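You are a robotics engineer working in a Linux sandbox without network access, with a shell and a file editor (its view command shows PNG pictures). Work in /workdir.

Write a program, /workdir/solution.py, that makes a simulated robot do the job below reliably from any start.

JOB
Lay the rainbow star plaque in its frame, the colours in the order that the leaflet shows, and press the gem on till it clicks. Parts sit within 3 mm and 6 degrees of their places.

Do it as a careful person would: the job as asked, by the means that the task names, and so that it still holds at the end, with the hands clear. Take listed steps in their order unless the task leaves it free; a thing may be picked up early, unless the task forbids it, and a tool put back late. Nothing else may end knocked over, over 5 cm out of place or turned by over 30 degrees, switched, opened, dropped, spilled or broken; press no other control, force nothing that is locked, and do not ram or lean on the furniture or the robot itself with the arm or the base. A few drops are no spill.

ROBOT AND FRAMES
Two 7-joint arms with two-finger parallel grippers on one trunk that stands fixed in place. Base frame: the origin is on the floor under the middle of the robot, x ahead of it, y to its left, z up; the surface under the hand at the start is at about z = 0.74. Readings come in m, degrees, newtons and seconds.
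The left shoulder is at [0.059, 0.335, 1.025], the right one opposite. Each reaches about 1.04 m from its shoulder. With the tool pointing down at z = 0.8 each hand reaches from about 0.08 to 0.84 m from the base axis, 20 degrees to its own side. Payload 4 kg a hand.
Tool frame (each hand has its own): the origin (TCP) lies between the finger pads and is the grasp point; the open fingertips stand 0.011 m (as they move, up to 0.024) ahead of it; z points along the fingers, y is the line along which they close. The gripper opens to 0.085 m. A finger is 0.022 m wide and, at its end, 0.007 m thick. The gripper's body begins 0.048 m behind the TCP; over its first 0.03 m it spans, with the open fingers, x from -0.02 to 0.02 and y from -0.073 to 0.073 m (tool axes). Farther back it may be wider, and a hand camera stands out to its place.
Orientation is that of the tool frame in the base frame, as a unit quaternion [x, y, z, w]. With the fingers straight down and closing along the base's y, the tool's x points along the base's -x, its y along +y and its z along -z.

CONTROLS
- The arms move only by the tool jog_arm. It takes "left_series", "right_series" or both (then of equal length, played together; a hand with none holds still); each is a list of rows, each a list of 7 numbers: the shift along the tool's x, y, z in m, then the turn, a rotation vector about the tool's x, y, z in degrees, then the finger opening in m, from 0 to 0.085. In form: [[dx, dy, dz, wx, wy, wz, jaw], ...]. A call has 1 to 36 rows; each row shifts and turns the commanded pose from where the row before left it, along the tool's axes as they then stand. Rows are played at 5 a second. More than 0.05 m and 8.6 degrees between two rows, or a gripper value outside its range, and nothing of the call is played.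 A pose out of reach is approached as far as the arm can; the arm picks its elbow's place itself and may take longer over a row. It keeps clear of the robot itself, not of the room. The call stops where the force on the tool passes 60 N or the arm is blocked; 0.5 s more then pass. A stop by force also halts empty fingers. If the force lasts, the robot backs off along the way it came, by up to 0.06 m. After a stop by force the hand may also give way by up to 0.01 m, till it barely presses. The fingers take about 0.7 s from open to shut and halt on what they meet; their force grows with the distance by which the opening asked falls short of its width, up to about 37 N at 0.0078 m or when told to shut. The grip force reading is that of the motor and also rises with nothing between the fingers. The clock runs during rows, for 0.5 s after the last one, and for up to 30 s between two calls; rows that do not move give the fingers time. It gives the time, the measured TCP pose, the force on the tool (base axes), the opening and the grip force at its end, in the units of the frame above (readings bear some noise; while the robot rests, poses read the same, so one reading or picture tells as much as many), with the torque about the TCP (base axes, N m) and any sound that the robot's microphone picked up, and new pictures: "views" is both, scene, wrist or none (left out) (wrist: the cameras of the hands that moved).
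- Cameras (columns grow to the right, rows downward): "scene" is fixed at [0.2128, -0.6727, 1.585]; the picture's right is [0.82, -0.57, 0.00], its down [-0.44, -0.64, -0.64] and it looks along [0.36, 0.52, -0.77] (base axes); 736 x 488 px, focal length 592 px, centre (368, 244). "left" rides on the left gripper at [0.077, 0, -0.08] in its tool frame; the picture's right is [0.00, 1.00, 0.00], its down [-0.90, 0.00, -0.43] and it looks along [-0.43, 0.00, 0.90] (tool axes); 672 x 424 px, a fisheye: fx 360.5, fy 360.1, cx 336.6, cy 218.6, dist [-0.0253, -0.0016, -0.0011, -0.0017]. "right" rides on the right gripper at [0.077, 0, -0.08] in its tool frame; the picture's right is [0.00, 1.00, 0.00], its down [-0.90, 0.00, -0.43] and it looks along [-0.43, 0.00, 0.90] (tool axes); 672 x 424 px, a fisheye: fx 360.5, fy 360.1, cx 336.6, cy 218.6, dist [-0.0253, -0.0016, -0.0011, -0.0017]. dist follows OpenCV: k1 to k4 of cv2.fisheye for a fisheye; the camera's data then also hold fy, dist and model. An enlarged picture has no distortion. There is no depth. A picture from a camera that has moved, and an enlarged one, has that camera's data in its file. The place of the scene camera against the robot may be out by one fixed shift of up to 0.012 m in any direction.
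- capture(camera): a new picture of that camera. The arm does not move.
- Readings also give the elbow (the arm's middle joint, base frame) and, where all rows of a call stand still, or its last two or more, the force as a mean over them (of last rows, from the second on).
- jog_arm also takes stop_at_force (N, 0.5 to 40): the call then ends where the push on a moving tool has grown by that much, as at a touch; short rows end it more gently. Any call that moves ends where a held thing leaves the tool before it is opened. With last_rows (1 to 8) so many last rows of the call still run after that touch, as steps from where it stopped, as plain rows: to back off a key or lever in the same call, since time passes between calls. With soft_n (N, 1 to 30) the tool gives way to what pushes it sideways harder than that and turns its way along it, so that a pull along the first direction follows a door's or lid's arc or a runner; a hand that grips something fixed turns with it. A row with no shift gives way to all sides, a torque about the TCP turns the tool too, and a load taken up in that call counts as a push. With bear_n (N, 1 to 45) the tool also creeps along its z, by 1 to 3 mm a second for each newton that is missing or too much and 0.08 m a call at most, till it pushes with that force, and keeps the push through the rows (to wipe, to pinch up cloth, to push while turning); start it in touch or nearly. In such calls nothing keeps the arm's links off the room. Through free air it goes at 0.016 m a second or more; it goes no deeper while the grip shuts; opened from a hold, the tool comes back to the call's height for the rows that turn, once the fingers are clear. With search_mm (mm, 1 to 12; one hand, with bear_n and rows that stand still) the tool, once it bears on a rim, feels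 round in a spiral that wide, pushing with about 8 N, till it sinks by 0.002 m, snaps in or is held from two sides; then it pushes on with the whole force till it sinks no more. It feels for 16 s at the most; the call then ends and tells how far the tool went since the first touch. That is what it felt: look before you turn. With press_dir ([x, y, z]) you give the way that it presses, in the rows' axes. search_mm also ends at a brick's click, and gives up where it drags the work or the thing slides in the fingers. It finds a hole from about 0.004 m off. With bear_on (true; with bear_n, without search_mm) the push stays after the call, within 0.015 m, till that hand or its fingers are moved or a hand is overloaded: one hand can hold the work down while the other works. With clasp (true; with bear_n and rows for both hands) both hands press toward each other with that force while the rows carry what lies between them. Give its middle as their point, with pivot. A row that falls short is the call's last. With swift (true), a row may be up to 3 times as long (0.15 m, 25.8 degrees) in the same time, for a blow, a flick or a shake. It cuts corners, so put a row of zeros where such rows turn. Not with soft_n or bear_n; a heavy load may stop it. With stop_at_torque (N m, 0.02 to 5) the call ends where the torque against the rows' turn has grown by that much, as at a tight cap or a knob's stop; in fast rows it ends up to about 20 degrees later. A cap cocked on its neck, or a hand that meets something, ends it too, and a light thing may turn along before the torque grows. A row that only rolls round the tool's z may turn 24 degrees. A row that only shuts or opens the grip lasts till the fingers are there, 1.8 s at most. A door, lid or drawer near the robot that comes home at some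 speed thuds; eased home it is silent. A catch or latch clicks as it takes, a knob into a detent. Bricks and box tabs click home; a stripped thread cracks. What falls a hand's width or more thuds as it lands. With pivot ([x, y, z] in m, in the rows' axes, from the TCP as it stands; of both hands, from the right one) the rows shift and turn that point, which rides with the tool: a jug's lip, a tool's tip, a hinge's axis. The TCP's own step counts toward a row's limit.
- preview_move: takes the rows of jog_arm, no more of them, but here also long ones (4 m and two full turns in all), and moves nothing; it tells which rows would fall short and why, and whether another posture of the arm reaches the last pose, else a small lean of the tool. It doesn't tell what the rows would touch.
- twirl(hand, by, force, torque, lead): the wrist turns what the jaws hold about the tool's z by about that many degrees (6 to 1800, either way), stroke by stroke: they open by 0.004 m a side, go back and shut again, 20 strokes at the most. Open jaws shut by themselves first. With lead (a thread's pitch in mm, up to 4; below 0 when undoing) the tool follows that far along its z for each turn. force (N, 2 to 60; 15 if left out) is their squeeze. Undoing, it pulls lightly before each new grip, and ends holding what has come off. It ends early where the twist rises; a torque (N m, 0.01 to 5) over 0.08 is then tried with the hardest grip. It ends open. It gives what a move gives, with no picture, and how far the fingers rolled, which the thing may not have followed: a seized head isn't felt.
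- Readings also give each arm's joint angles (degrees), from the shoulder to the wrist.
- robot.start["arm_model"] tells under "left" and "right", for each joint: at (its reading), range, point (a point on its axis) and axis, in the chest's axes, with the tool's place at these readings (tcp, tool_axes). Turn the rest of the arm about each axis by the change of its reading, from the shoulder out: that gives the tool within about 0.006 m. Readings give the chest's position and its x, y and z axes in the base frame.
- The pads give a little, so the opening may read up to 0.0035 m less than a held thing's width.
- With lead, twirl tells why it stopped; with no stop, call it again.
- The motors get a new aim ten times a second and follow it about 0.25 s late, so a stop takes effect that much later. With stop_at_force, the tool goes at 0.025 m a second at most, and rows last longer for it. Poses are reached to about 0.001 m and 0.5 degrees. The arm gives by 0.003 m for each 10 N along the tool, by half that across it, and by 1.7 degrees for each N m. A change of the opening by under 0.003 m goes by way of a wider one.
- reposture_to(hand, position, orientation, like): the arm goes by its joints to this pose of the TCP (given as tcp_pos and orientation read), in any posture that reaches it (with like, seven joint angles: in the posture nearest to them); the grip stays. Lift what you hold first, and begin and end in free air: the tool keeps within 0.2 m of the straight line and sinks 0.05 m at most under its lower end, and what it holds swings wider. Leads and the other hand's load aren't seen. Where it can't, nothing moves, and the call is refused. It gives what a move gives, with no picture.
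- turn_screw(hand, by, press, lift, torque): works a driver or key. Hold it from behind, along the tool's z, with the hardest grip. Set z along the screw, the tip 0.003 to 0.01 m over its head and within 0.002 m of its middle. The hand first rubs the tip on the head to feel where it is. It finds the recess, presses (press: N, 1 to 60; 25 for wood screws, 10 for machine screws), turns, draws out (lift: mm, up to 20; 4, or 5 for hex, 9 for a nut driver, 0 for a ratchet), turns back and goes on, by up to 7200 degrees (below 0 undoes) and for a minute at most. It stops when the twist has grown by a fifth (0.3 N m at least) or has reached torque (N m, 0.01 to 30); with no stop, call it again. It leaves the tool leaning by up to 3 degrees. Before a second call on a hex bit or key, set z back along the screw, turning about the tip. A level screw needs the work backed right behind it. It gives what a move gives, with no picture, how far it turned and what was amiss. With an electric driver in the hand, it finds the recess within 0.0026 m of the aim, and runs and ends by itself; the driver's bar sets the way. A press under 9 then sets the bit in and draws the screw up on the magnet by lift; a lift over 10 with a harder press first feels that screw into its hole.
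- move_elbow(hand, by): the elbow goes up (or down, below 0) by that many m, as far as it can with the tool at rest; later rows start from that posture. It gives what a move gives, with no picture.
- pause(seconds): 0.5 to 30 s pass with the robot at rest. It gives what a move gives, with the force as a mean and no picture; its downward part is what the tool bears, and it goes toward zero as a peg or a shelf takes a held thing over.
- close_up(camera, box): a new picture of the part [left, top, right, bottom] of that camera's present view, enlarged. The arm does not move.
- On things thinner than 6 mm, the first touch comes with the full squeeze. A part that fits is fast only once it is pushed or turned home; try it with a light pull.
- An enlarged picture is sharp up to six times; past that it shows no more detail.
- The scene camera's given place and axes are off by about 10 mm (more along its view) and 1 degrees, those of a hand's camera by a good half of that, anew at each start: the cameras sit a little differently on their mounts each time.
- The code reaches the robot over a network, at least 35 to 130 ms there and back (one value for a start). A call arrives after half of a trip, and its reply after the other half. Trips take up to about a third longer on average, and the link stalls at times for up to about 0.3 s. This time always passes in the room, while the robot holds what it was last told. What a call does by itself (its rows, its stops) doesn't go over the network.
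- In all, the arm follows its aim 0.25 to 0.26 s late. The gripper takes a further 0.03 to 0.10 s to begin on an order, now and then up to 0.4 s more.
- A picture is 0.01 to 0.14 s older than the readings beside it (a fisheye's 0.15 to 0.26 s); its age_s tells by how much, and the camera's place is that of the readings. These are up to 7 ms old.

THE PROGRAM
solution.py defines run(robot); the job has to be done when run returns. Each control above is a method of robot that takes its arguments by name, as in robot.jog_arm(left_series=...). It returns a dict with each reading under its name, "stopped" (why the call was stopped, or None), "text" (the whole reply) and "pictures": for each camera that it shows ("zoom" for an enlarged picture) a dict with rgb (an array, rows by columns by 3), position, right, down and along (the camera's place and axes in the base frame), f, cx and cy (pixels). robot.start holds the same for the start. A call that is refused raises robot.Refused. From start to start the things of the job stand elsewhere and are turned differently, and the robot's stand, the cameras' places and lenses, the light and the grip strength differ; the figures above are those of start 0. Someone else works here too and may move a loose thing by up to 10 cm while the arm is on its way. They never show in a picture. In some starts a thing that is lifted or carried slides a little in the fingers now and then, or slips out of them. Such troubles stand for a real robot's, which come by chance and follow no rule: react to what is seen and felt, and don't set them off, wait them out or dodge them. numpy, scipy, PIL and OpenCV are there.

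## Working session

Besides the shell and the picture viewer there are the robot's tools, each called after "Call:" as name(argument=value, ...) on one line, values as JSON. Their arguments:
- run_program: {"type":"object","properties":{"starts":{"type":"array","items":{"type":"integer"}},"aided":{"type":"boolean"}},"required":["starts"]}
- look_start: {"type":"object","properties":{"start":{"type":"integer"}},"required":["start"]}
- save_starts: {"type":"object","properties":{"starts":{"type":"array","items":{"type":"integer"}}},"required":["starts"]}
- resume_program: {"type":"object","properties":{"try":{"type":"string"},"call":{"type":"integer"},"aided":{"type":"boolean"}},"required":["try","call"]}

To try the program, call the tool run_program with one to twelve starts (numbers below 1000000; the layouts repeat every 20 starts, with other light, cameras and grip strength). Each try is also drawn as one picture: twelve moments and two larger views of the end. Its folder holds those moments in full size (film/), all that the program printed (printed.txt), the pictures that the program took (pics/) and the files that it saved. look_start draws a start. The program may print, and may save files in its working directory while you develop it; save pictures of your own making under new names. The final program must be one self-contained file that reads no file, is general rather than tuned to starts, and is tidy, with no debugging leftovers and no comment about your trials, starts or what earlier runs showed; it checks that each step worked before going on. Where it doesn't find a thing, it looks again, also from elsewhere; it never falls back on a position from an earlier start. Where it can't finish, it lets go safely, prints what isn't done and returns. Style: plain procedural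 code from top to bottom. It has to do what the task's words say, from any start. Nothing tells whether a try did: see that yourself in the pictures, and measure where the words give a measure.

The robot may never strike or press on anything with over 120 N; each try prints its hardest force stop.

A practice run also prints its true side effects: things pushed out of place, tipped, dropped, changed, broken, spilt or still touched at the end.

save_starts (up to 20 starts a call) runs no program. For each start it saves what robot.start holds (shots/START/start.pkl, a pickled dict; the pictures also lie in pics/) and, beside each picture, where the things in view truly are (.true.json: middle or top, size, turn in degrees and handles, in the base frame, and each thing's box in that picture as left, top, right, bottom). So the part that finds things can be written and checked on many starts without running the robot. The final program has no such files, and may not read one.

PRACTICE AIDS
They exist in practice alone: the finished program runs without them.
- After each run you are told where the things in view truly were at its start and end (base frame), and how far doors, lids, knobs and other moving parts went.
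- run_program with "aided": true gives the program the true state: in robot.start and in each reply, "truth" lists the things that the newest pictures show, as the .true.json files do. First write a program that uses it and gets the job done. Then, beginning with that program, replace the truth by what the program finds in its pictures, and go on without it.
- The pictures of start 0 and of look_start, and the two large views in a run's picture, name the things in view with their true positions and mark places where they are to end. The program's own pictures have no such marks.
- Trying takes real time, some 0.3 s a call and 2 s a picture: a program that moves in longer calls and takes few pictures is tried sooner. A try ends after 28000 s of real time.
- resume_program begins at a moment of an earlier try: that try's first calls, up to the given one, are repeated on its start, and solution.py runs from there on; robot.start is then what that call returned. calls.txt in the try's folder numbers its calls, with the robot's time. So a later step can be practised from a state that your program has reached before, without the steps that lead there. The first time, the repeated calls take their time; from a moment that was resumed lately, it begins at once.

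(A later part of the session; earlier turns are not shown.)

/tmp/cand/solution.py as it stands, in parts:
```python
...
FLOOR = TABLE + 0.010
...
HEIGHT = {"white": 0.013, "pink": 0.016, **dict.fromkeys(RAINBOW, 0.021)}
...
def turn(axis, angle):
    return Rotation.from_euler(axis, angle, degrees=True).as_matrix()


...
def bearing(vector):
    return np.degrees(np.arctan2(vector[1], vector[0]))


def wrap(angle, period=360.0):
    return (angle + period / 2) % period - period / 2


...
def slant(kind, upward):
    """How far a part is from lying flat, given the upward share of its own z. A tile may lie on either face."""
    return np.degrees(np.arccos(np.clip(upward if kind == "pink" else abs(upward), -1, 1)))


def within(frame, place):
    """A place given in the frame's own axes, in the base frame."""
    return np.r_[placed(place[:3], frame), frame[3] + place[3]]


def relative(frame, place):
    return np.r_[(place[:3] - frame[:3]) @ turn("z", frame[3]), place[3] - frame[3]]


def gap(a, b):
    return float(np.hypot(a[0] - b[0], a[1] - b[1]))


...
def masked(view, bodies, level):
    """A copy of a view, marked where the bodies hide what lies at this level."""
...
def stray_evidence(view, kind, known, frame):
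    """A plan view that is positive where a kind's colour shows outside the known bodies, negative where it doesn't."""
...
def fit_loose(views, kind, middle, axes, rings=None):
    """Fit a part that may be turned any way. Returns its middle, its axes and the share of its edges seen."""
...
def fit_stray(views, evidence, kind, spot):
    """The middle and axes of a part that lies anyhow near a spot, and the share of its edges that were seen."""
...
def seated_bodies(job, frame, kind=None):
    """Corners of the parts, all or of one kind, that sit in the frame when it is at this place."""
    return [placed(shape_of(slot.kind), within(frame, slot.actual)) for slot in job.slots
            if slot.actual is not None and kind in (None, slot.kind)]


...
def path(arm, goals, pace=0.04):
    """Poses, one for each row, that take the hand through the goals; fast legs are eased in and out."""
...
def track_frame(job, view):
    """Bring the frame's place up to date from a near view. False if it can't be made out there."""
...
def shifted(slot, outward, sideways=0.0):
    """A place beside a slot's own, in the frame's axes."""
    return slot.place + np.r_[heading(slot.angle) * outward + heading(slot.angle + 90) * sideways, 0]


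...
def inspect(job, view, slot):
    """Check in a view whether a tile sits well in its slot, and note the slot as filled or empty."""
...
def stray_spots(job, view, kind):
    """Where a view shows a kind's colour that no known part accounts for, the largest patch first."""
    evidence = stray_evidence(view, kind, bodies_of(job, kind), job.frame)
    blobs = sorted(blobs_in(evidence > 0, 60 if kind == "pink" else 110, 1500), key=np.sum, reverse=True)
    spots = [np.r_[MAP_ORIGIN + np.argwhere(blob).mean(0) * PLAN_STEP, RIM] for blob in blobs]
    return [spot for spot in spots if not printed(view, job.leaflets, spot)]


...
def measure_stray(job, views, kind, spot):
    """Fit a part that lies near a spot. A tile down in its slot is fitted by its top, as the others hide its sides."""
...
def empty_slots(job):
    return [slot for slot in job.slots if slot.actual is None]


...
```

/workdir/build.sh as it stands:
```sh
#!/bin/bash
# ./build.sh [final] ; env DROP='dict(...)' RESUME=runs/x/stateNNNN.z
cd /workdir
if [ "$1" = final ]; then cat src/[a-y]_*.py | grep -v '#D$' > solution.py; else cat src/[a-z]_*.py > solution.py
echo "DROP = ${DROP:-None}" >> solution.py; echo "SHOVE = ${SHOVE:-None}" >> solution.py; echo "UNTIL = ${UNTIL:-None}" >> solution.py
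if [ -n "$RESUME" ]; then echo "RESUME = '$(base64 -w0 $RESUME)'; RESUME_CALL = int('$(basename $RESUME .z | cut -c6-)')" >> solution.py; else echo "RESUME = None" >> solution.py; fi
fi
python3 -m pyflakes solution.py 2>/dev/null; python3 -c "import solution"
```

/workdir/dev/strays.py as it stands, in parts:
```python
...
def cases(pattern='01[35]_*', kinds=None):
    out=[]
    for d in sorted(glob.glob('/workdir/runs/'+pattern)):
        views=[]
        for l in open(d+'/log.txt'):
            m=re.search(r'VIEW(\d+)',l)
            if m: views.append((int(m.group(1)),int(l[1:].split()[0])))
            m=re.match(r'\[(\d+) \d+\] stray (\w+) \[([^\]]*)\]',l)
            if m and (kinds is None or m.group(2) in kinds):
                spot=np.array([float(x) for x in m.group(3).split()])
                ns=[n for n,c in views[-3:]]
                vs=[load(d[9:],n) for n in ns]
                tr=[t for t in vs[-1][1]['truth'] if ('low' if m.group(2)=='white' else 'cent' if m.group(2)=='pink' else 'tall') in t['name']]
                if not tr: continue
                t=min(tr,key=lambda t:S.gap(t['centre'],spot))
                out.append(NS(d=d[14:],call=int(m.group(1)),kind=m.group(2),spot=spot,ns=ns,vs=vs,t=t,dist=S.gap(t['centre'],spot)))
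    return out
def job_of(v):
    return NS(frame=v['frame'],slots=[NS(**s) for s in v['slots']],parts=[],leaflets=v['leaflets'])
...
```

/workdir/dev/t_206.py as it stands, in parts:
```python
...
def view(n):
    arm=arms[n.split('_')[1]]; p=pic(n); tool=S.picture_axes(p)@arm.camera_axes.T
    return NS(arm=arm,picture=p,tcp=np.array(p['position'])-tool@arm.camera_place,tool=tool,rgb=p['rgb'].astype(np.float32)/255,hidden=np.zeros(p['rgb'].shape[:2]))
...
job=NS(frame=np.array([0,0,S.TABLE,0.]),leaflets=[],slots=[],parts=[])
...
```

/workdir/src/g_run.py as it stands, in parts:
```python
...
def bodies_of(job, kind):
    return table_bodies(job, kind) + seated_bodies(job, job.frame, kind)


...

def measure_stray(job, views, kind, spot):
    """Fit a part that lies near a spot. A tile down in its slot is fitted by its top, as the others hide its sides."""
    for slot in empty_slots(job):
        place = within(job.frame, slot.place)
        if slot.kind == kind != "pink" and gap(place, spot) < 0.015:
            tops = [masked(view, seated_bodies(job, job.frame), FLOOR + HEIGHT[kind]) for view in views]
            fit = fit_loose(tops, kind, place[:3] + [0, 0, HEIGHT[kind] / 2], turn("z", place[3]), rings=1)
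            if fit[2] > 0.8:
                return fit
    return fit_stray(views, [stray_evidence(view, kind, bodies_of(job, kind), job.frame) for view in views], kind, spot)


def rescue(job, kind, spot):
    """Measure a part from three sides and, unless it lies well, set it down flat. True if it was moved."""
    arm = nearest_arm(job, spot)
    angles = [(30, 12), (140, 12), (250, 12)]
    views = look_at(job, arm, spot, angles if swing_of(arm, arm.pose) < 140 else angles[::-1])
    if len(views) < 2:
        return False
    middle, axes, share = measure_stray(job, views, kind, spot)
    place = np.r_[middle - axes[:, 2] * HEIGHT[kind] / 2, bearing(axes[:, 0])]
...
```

```bash
cd /workdir/dev && cat > t_top.py <<'E'
import sys; sys.path.insert(0,'/tmp/cand')
import solution as S
from strays import *
assert 'cand' in S.__file__
np.set_printoptions(suppress=True,precision=1,linewidth=200)
def top(job,views,slot):
    kind=slot.kind; place=S.within(job.frame,slot.place)
    tops=[S.masked(v,S.seated_bodies(job,job.frame),S.FLOOR+S.HEIGHT[kind]) for v in views]
    return S.fit_loose(tops,kind,place[:3]+[0,0,S.HEIGHT[kind]/2],S.turn('z',place[3]),rings=1)
seen=set(); pos=[]
for c in cases('0[12][0-9]_*'):
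    if c.kind=='pink' or not c.vs[-1][1]['truth']: continue
    key=(c.d,c.kind,tuple(c.t['centre']))
    if key in seen: continue
    seen.add(key)
    views=[v for v,_ in c.vs]; job=job_of(c.vs[-1][1])
    if S.gap(c.spot,job.frame)>.09: continue
    for slot in S.empty_slots(job):
        g=S.gap(S.within(job.frame,slot.place),c.spot)
        if slot.kind==c.kind and g<.03:
            m,a,sh=top(job,views,slot)
            print(c.d,c.call,c.kind,'gap',round(g*1000),'share',round(sh,2),'err',(m-c.t['centre'])*1000,'yaw',round(S.wrap(S.bearing(a[:,0])-c.t['yaw'],180)),'slant',round(S.slant(c.kind,a[2,2])),'true',c.t['tilt'],c.t['centre'][2],flush=True)
    for slot in job.slots[:-1]:
        if slot.actual is not None:
            keep,slot.actual=slot.actual,None
            m,a,sh=top(job,views,slot); slot.actual=keep
            tr=[t for t in c.vs[-1][1]['truth'] if 'tile' in t['name']]
            t=min(tr,key=lambda t:S.gap(t['centre'],m))
            pos.append([slot.kind=='white',sh,S.gap(m,t['centre'])*1000,(m[2]-t['centre'][2])*1000,S.slant(slot.kind,a[2,2])])
P=np.array(pos,float)
for w in (1,0):
    Q=P[P[:,0]==w]; ok=Q[Q[:,1]>.8]
    print('white' if w else 'star',len(Q),'share pct',np.percentile(Q[:,1],[0,10,50,90])*100,'passed',len(ok),'xy',np.percentile(ok[:,2],[50,90,100]),'z',np.percentile(ok[:,3],[0,50,100]),'slant',np.percentile(ok[:,4],[50,90,100]))
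E
timeout 550 python3 t_top.py
cat > t_206c.py <<'E'
import sys; sys.path.insert(0,'/tmp/cand')
import solution as S
from t_206 import *
for s in job.slots[:9]: s.actual=s.place
job.frame=np.array([.6174,-.0275,S.TABLE,-.7])
v=view('204_right'); S.track_frame(job,v)
for s in job.slots[:9]: S.inspect(job,v,s)
spot=S.stray_spots(job,v,'green')[0]
for ns in (['205','207','208'],['219','220','222'],['223','224','225'],['226','227','228'],['230','231','232']):
    vs=[view(n+'_right') for n in ns]
    m,ax,share=S.measure_stray(job,vs,'green',spot)
    place=np.r_[m-ax[:,2]*S.HEIGHT['green']/2,S.bearing(ax[:,0])]
    slot=job.slots[9]; a=S.relative(job.frame,place); dd=(a[:3]-slot.place[:3])@S.turn('z',slot.angle)*1000
    print(ns,'share',round(share,2),'slant',round(S.slant('green',ax[2,2]),1),dd,round(S.wrap(a[3]-slot.place[3],180),1))
E
python3 t_206c.py | tail -5
```

```text
['205', '207', '208'] share 0.9 slant 1.5 [ 1.78  0.31 -0.38] 0.4
['219', '220', '222'] share 0.94 slant 1.0 [ 1.49  0.15 -0.67] 0.4
['223', '224', '225'] share 0.98 slant 1.3 [ 1.4   0.5  -0.64] 0.4
['226', '227', '228'] share 0.76 slant 1.2 [ 1.51  0.44 -0.49] 0.5
['230', '231', '232'] share 0.74 slant 1.1 [ 1.77  0.15 -0.29] 0.5Traceback (most recent call last):
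  File "/workdir/dev/t_top.py", line 11, in <module>
    for c in cases('0[12][0-9]_*'):
             ~~~~~^^^^^^^^^^^^^^^^
  File "/workdir/dev/strays.py", line 8, in cases
    for l in open(d+'/log.txt'):
             ~~~~^^^^^^^^^^^^^^
FileNotFoundError: [Errno 2] No such file or directory: '/workdir/runs/014_start16/log.txt'
```

```bash
cd /workdir/dev && sed -i "s|        views=\[\]|        views=[]\n        if not glob.glob(d+'/v001.pkl') and not glob.glob(d+'/v0[0-9]0.pkl') or not glob.glob(d+'/log.txt'): continue|" strays.py && sed -i "s|tr=\[t for t in vs\[-1\]\[1\]\['truth'\] if|tr=[t for t in vs[-1][1]['truth'] or [] if|" strays.py && timeout 570 python3 t_top.py
```

```text
bash:  8772 Killed                     timeout 570 python3 t_top.py
```

```bash
cd /workdir/dev && sed -i "s|    out=\[\]||; s|out.append(NS(\(.*\)))$|yield NS(\1)|; s|    return out||" strays.py && sed -n 4,22p strays.py && timeout 570 python3 t_top.py
```

```text
def cases(pattern='01[35]_*', kinds=None):

    for d in sorted(glob.glob('/workdir/runs/'+pattern)):
        views=[]
        if not glob.glob(d+'/v001.pkl') and not glob.glob(d+'/v0[0-9]0.pkl') or not glob.glob(d+'/log.txt'): continue
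        for l in open(d+'/log.txt'):
            m=re.search(r'VIEW(\d+)',l)
            if m: views.append((int(m.group(1)),int(l[1:].split()[0])))
            m=re.match(r'\[(\d+) \d+\] stray (\w+) \[([^\]]*)\]',l)
            if m and (kinds is None or m.group(2) in kinds):
                spot=np.array([float(x) for x in m.group(3).split()])
                ns=[n for n,c in views[-3:]]
                vs=[load(d[9:],n) for n in ns]
                tr=[t for t in vs[-1][1]['truth'] or [] if ('low' if m.group(2)=='white' else 'cent' if m.group(2)=='pink' else 'tall') in t['name']]
                if not tr: continue
                t=min(tr,key=lambda t:S.gap(t['centre'],spot))
                yield NS(d=d[14:],call=int(m.group(1)),kind=m.group(2),spot=spot,ns=ns,vs=vs,t=t,dist=S.gap(t['centre'],spot))

def job_of(v):
013_start13 215 white gap 1 share 0.85 err [ 0.6 -0.8  1.2] yaw -1 slant 2 true 0 0.756
015_start16 51 white gap 2 share 0.47 err [ 0.8  0.1 -1.4] yaw -1 slant 5 true 0 0.756
015_start16 99 white gap 10 share 0.33 err [ -3.  -11.1  -3.8] yaw 63 slant 11 true 6 0.759
015_start16 154 white gap 14 share 0.33 err [-4.7 -9.9  6.1] yaw 3 slant 26 true 0 0.756
015_start16 181 white gap 15 share 0.4 err [-5.  -9.2  2.9] yaw -1 slant 13 true 0 0.756
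015_start16 319 white gap 2 share 0.46 err [103.5  44.3   9.1] yaw 50 slant 2 true 0 0.746
015_start16 372 white gap 4 share 0.51 err [-107.2   -0.6   -2.8] yaw 58 slant 17 true 0 0.756
015_start17 36 white gap 19 share 0.34 err [-10.  -16.3  -4.2] yaw -28 slant 11 true 0 0.756
015_start17 82 white gap 21 share 0.41 err [22.8  1.4 -3.8] yaw 38 slant 10 true 0 0.756
015_start17 130 white gap 16 share 0.31 err [11.4  9.3 -7. ] yaw 71 slant 6 true 14 0.761
015_start17 387 yellow gap 13 share 0.41 err [  4.4 -15.8  -8.9] yaw -22 slant 18 true 31 0.767
015_start17 520 white gap 8 share 0.81 err [ 0.4 -0.2  0.4] yaw 0 slant 0 true 0 0.756
016_start14 40 white gap 1 share 0.85 err [ 0.1 -0.4  1.2] yaw 0 slant 4 true 0 0.756
016_start19 52 white gap 2 share 0.8 err [ 0.4 -0.1  1.1] yaw -1 slant 2 true 0 0.756
016_start19 73 white gap 24 share 0.32 err [-13.6  18.1   1.8] yaw 24 slant 16 true 0 0.756
016_start8 112 white gap 6 share 0.66 err [ 0.1 -0.2  0.7] yaw 0 slant 2 true 0 0.756
018_start16 36 white gap 14 share 0.34 err [ 0.3 12.1 -6.9] yaw 30 slant 11 true 9 0.76
018_start16 80 white gap 13 share 0.5 err [-7.2 12.2 -7.8] yaw 43 slant 2 true 0 0.756
018_start17 37 white gap 24 share 0.22 err [  3.8 -19.9  -5.8] yaw 20 slant 14 true 0 0.761
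018_start17 109 white gap 29 share 0.51 err [-3.9 29.  -5.8] yaw 46 slant 4 true 180 0.756
018_start17 166 white gap 19 share 0.33 err [ -8.   18.5 -10.6] yaw 10 slant 9 true 13 0.763
018_start17 238 yellow gap 19 share 0.49 err [ -0.8 -15.2  -7.9] yaw -36 slant 19 true 90 0.767
018_start17 324 blue gap 4 share 0.95 err [-0.1 -0.2  0.1] yaw 0 slant 0 true 0 0.76
018_start2 107 white gap 29 share 0.29 err [  5.9 -23.9  -4.9] yaw -34 slant 16 true 0 0.761
018_start3 251 red gap 12 share 0.24 err [-2.7 -2.1 -7.6] yaw -43 slant 7 true 18 0.769
027_start115 129 orange gap 19 share 0.46 err [ 24.6  -3.4 -11.3] yaw -52 slant 9 true 90 0.767
027_start116 122 white gap 0 share 0.7 err [-0.3  0.   0.6] yaw 0 slant 2 true 0 0.756
027_start119 130 red gap 6 share 0.83 err [ 0.2 -0.7 -0.2] yaw 1 slant 2 true 0 0.76
027_start48 59 white gap 30 share 0.49 err [-24.6 -15.4  -2.7] yaw 32 slant 14 true 0 0.756
028_start48 114 white gap 20 share 0.45 err [-13.   14.5  -5.7] yaw 73 slant 5 true 180 0.756
028_start48 195 white gap 6 share 0.48 err [  7.7  -5.3 -12.6] yaw 86 slant 3 true 0 0.769
028_start48 210 white gap 2 share 0.75 err [-0.1 -0.4  0.6] yaw 0 slant 2 true 0 0.756
white 184 share pct [34.4 65.1 83.  90.9] passed 108 xy [0.7 1.3 2.1] z [-0.2  0.6  1.3] slant [2.3 3.3 5.7]
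star 38 share pct [41.4 53.8 72.  89.8] passed 13 xy [0.6 0.8 1.4] z [-0.3  0.3  1.1] slant [0.8 1.  1.1]
```

```bash
cd /workdir && sed -i 's/if fit\[2\] > 0.8:/if fit[2] > 0.65:/' src/g_run.py && cat src/[a-y]_*.py | grep -v '#D$' > /tmp/cand/solution.py && cd dev && sed -i 's/Q\[:,1\]>.8\]/Q[:,1]>.65]/' t_top.py && timeout 570 python3 t_top.py | tail -2; python3 t_206c.py | tail -5
```

```text
white 184 share pct [34.4 65.1 83.  90.9] passed 166 xy [0.7 1.3 2.3] z [-1.1  0.6  1.3] slant [2.4 3.4 5.7]
star 38 share pct [41.4 53.8 72.  89.8] passed 24 xy [0.7 1.6 3. ] z [-0.3  0.4  2.1] slant [0.8 4.8 7.3]
['205', '207', '208'] share 0.9 slant 1.5 [ 1.78  0.31 -0.38] 0.4
['219', '220', '222'] share 0.94 slant 1.0 [ 1.49  0.15 -0.67] 0.4
['223', '224', '225'] share 0.98 slant 1.3 [ 1.4   0.5  -0.64] 0.4
['226', '227', '228'] share 0.72 slant 0.3 [-1.02  1.6  -0.44] 0.8
['230', '231', '232'] share 0.72 slant 0.5 [-0.82  1.39 -0.34] 0.5
```

```bash
cd /workdir && python3 - <<'E'
p='/workdir/src/g_run.py'; s=open(p).read()
old=s[s.index("def measure_stray("):s.index("def rescue(")]
new='''def fit_top(job, views, slot):
    """Fit a tile that lies down in its slot by its top face alone, since its neighbours hide its sides."""
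    views = [masked(view, seated_bodies(job, job.frame), FLOOR + HEIGHT[slot.kind]) for view in views]
    guesses = [within(job.frame, shifted(slot, outward, sideways))
               for outward in (0, 0.0015, 0.003) for sideways in (-0.0015, 0, 0.0015)]
    fits = [fit_loose(views, slot.kind, guess[:3] + [0, 0, HEIGHT[slot.kind] / 2], turn("z", guess[3]), rings=1)
            for guess in guesses]
    return max(fits, key=lambda fit: fit[2])


def measure_stray(job, views, kind, spot):
    """The middle and axes of a part near a spot, in a slot or not, and the share of its edges that were seen."""
    for slot in empty_slots(job):
        if slot.kind == kind != "pink" and gap(within(job.frame, slot.place), spot) < 0.015:
            fit = fit_top(job, views, slot)
            if fit[2] > 0.7:
                return fit
    return fit_stray(views, [stray_evidence(view, kind, bodies_of(job, kind), job.frame) for view in views], kind, spot)


'''
open(p,'w').write(s.replace(old,new))
E
cat src/[a-y]_*.py | grep -v '#D$' > /tmp/cand/solution.py; awk 'length>120' /tmp/cand/solution.py; cd dev && sed -i 's/Q\[:,1\]>.65\]/Q[:,1]>.7]/; s/^def top(job,views,slot):/top=S.fit_top\ndef top0(job,views,slot):/' t_top.py && timeout 570 python3 t_top.py | cut -c1-110; python3 t_206c.py | tail -5
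```

```text
013_start13 215 white gap 1 share 0.85 err [ 0.6 -0.8  1.2] yaw -1 slant 2 true 0 0.756
015_start16 51 white gap 2 share 0.53 err [-0.3  0.3  1.5] yaw 0 slant 5 true 0 0.756
015_start16 99 white gap 10 share 0.4 err [ -3.6 -10.8  -2.8] yaw 64 slant 10 true 6 0.759
015_start16 154 white gap 14 share 0.39 err [-4.7 -6.9  4.9] yaw 2 slant 21 true 0 0.756
015_start16 181 white gap 15 share 0.41 err [  0.1 -13.4  -0.5] yaw 1 slant 3 true 0 0.756
015_start16 319 white gap 2 share 0.47 err [103.6  44.3   9.2] yaw 50 slant 2 true 0 0.746
015_start16 372 white gap 4 share 0.52 err [-107.2   -0.3   -2.5] yaw 58 slant 18 true 0 0.756
015_start17 36 white gap 19 share 0.39 err [-15.3 -15.5   3.6] yaw -27 slant 4 true 0 0.756
015_start17 82 white gap 21 share 0.47 err [23.7  2.3 -1.6] yaw 42 slant 17 true 0 0.756
015_start17 130 white gap 16 share 0.33 err [11.4  9.3 -6.9] yaw 71 slant 6 true 14 0.761
015_start17 387 yellow gap 13 share 0.51 err [  6.5 -19.3  -6.1] yaw -20 slant 2 true 31 0.767
015_start17 520 white gap 8 share 0.81 err [ 0.4 -0.2  0.4] yaw 0 slant 0 true 0 0.756
016_start14 40 white gap 1 share 0.85 err [ 0.1 -0.4  1.2] yaw 0 slant 4 true 0 0.756
016_start19 52 white gap 2 share 0.8 err [ 0.4 -0.1  1.1] yaw -1 slant 2 true 0 0.756
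016_start19 73 white gap 24 share 0.44 err [-21.8  15.    3.5] yaw 21 slant 6 true 0 0.756
016_start8 112 white gap 6 share 0.66 err [ 0.1 -0.2  0.7] yaw 0 slant 2 true 0 0.756
018_start16 36 white gap 14 share 0.35 err [-0.3 12.6 -5.4] yaw 27 slant 16 true 9 0.76
018_start16 80 white gap 13 share 0.5 err [-7.2 12.2 -7.8] yaw 43 slant 2 true 0 0.756
018_start17 37 white gap 24 share 0.31 err [  3.8 -18.4  -6. ] yaw 14 slant 18 true 0 0.761
018_start17 109 white gap 29 share 0.51 err [-3.9 29.  -5.8] yaw 46 slant 4 true 180 0.756
018_start17 166 white gap 19 share 0.42 err [ -9.2  19.4 -12.9] yaw 11 slant 4 true 13 0.763
018_start17 238 yellow gap 19 share 0.59 err [ -1.2 -18.5 -14.8] yaw -33 slant 1 true 90 0.767
018_start17 324 blue gap 4 share 0.95 err [-0.1 -0.2  0.1] yaw 0 slant 0 true 0 0.76
018_start2 107 white gap 29 share 0.32 err [  6.1 -22.1  -9.5] yaw -36 slant 17 true 0 0.761
018_start3 251 red gap 12 share 0.27 err [-2.1 -1.7 -7.9] yaw -42 slant 3 true 18 0.769
027_start115 129 orange gap 19 share 0.55 err [ 24.4  -4.6 -13.1] yaw -49 slant 5 true 90 0.767
027_start116 122 white gap 0 share 0.72 err [-0.3  0.   0.6] yaw 0 slant 2 true 0 0.756
027_start119 130 red gap 6 share 0.83 err [ 0.2 -0.7 -0.2] yaw 1 slant 2 true 0 0.76
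027_start48 59 white gap 30 share 0.51 err [-24.6 -15.4  -2.7] yaw 32 slant 14 true 0 0.756
028_start48 114 white gap 20 share 0.46 err [-13.   14.5  -5.7] yaw 73 slant 5 true 180 0.756
028_start48 195 white gap 6 share 0.48 err [  7.7  -5.3 -12.6] yaw 86 slant 3 true 0 0.769
028_start48 210 white gap 2 share 0.75 err [-0.1 -0.4  0.6] yaw 0 slant 2 true 0 0.756
white 184 share pct [42.5 66.7 83.3 90.9] passed 159 xy [0.7 1.2 2.1] z [-0.3  0.6  1.3] slant [2.4 3.3 5.7]
star 38 share pct [42.6 54.2 82.3 93.6] passed 28 xy [0.6 1.2 1.4] z [-0.4  0.3  1.4] slant [0.7 1.1 4. ]
['205', '207', '208'] share 0.9 slant 1.5 [ 1.78  0.31 -0.38] 0.4
['219', '220', '222'] share 0.94 slant 1.0 [ 1.49  0.15 -0.67] 0.4
['223', '224', '225'] share 0.98 slant 1.3 [ 1.4   0.5  -0.64] 0.4
['226', '227', '228'] share 0.96 slant 0.9 [ 1.48  0.36 -0.46] 0.4
['230', '231', '232'] share 0.91 slant 1.0 [ 1.72  0.12 -0.27] 0.3
```

```bash
cd /workdir && ./build.sh final && wc -l solution.py && md5sum solution.py && awk 'length>120' solution.py; grep -n "#D\|note(\|truth" solution.py; df -h /workdir | tail -1
```

```text
1617 solution.py
23efb5a9405ea37f86bd3a688134f896  solution.py
/dev/vda        252G  8.6G   73G  11% /
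```

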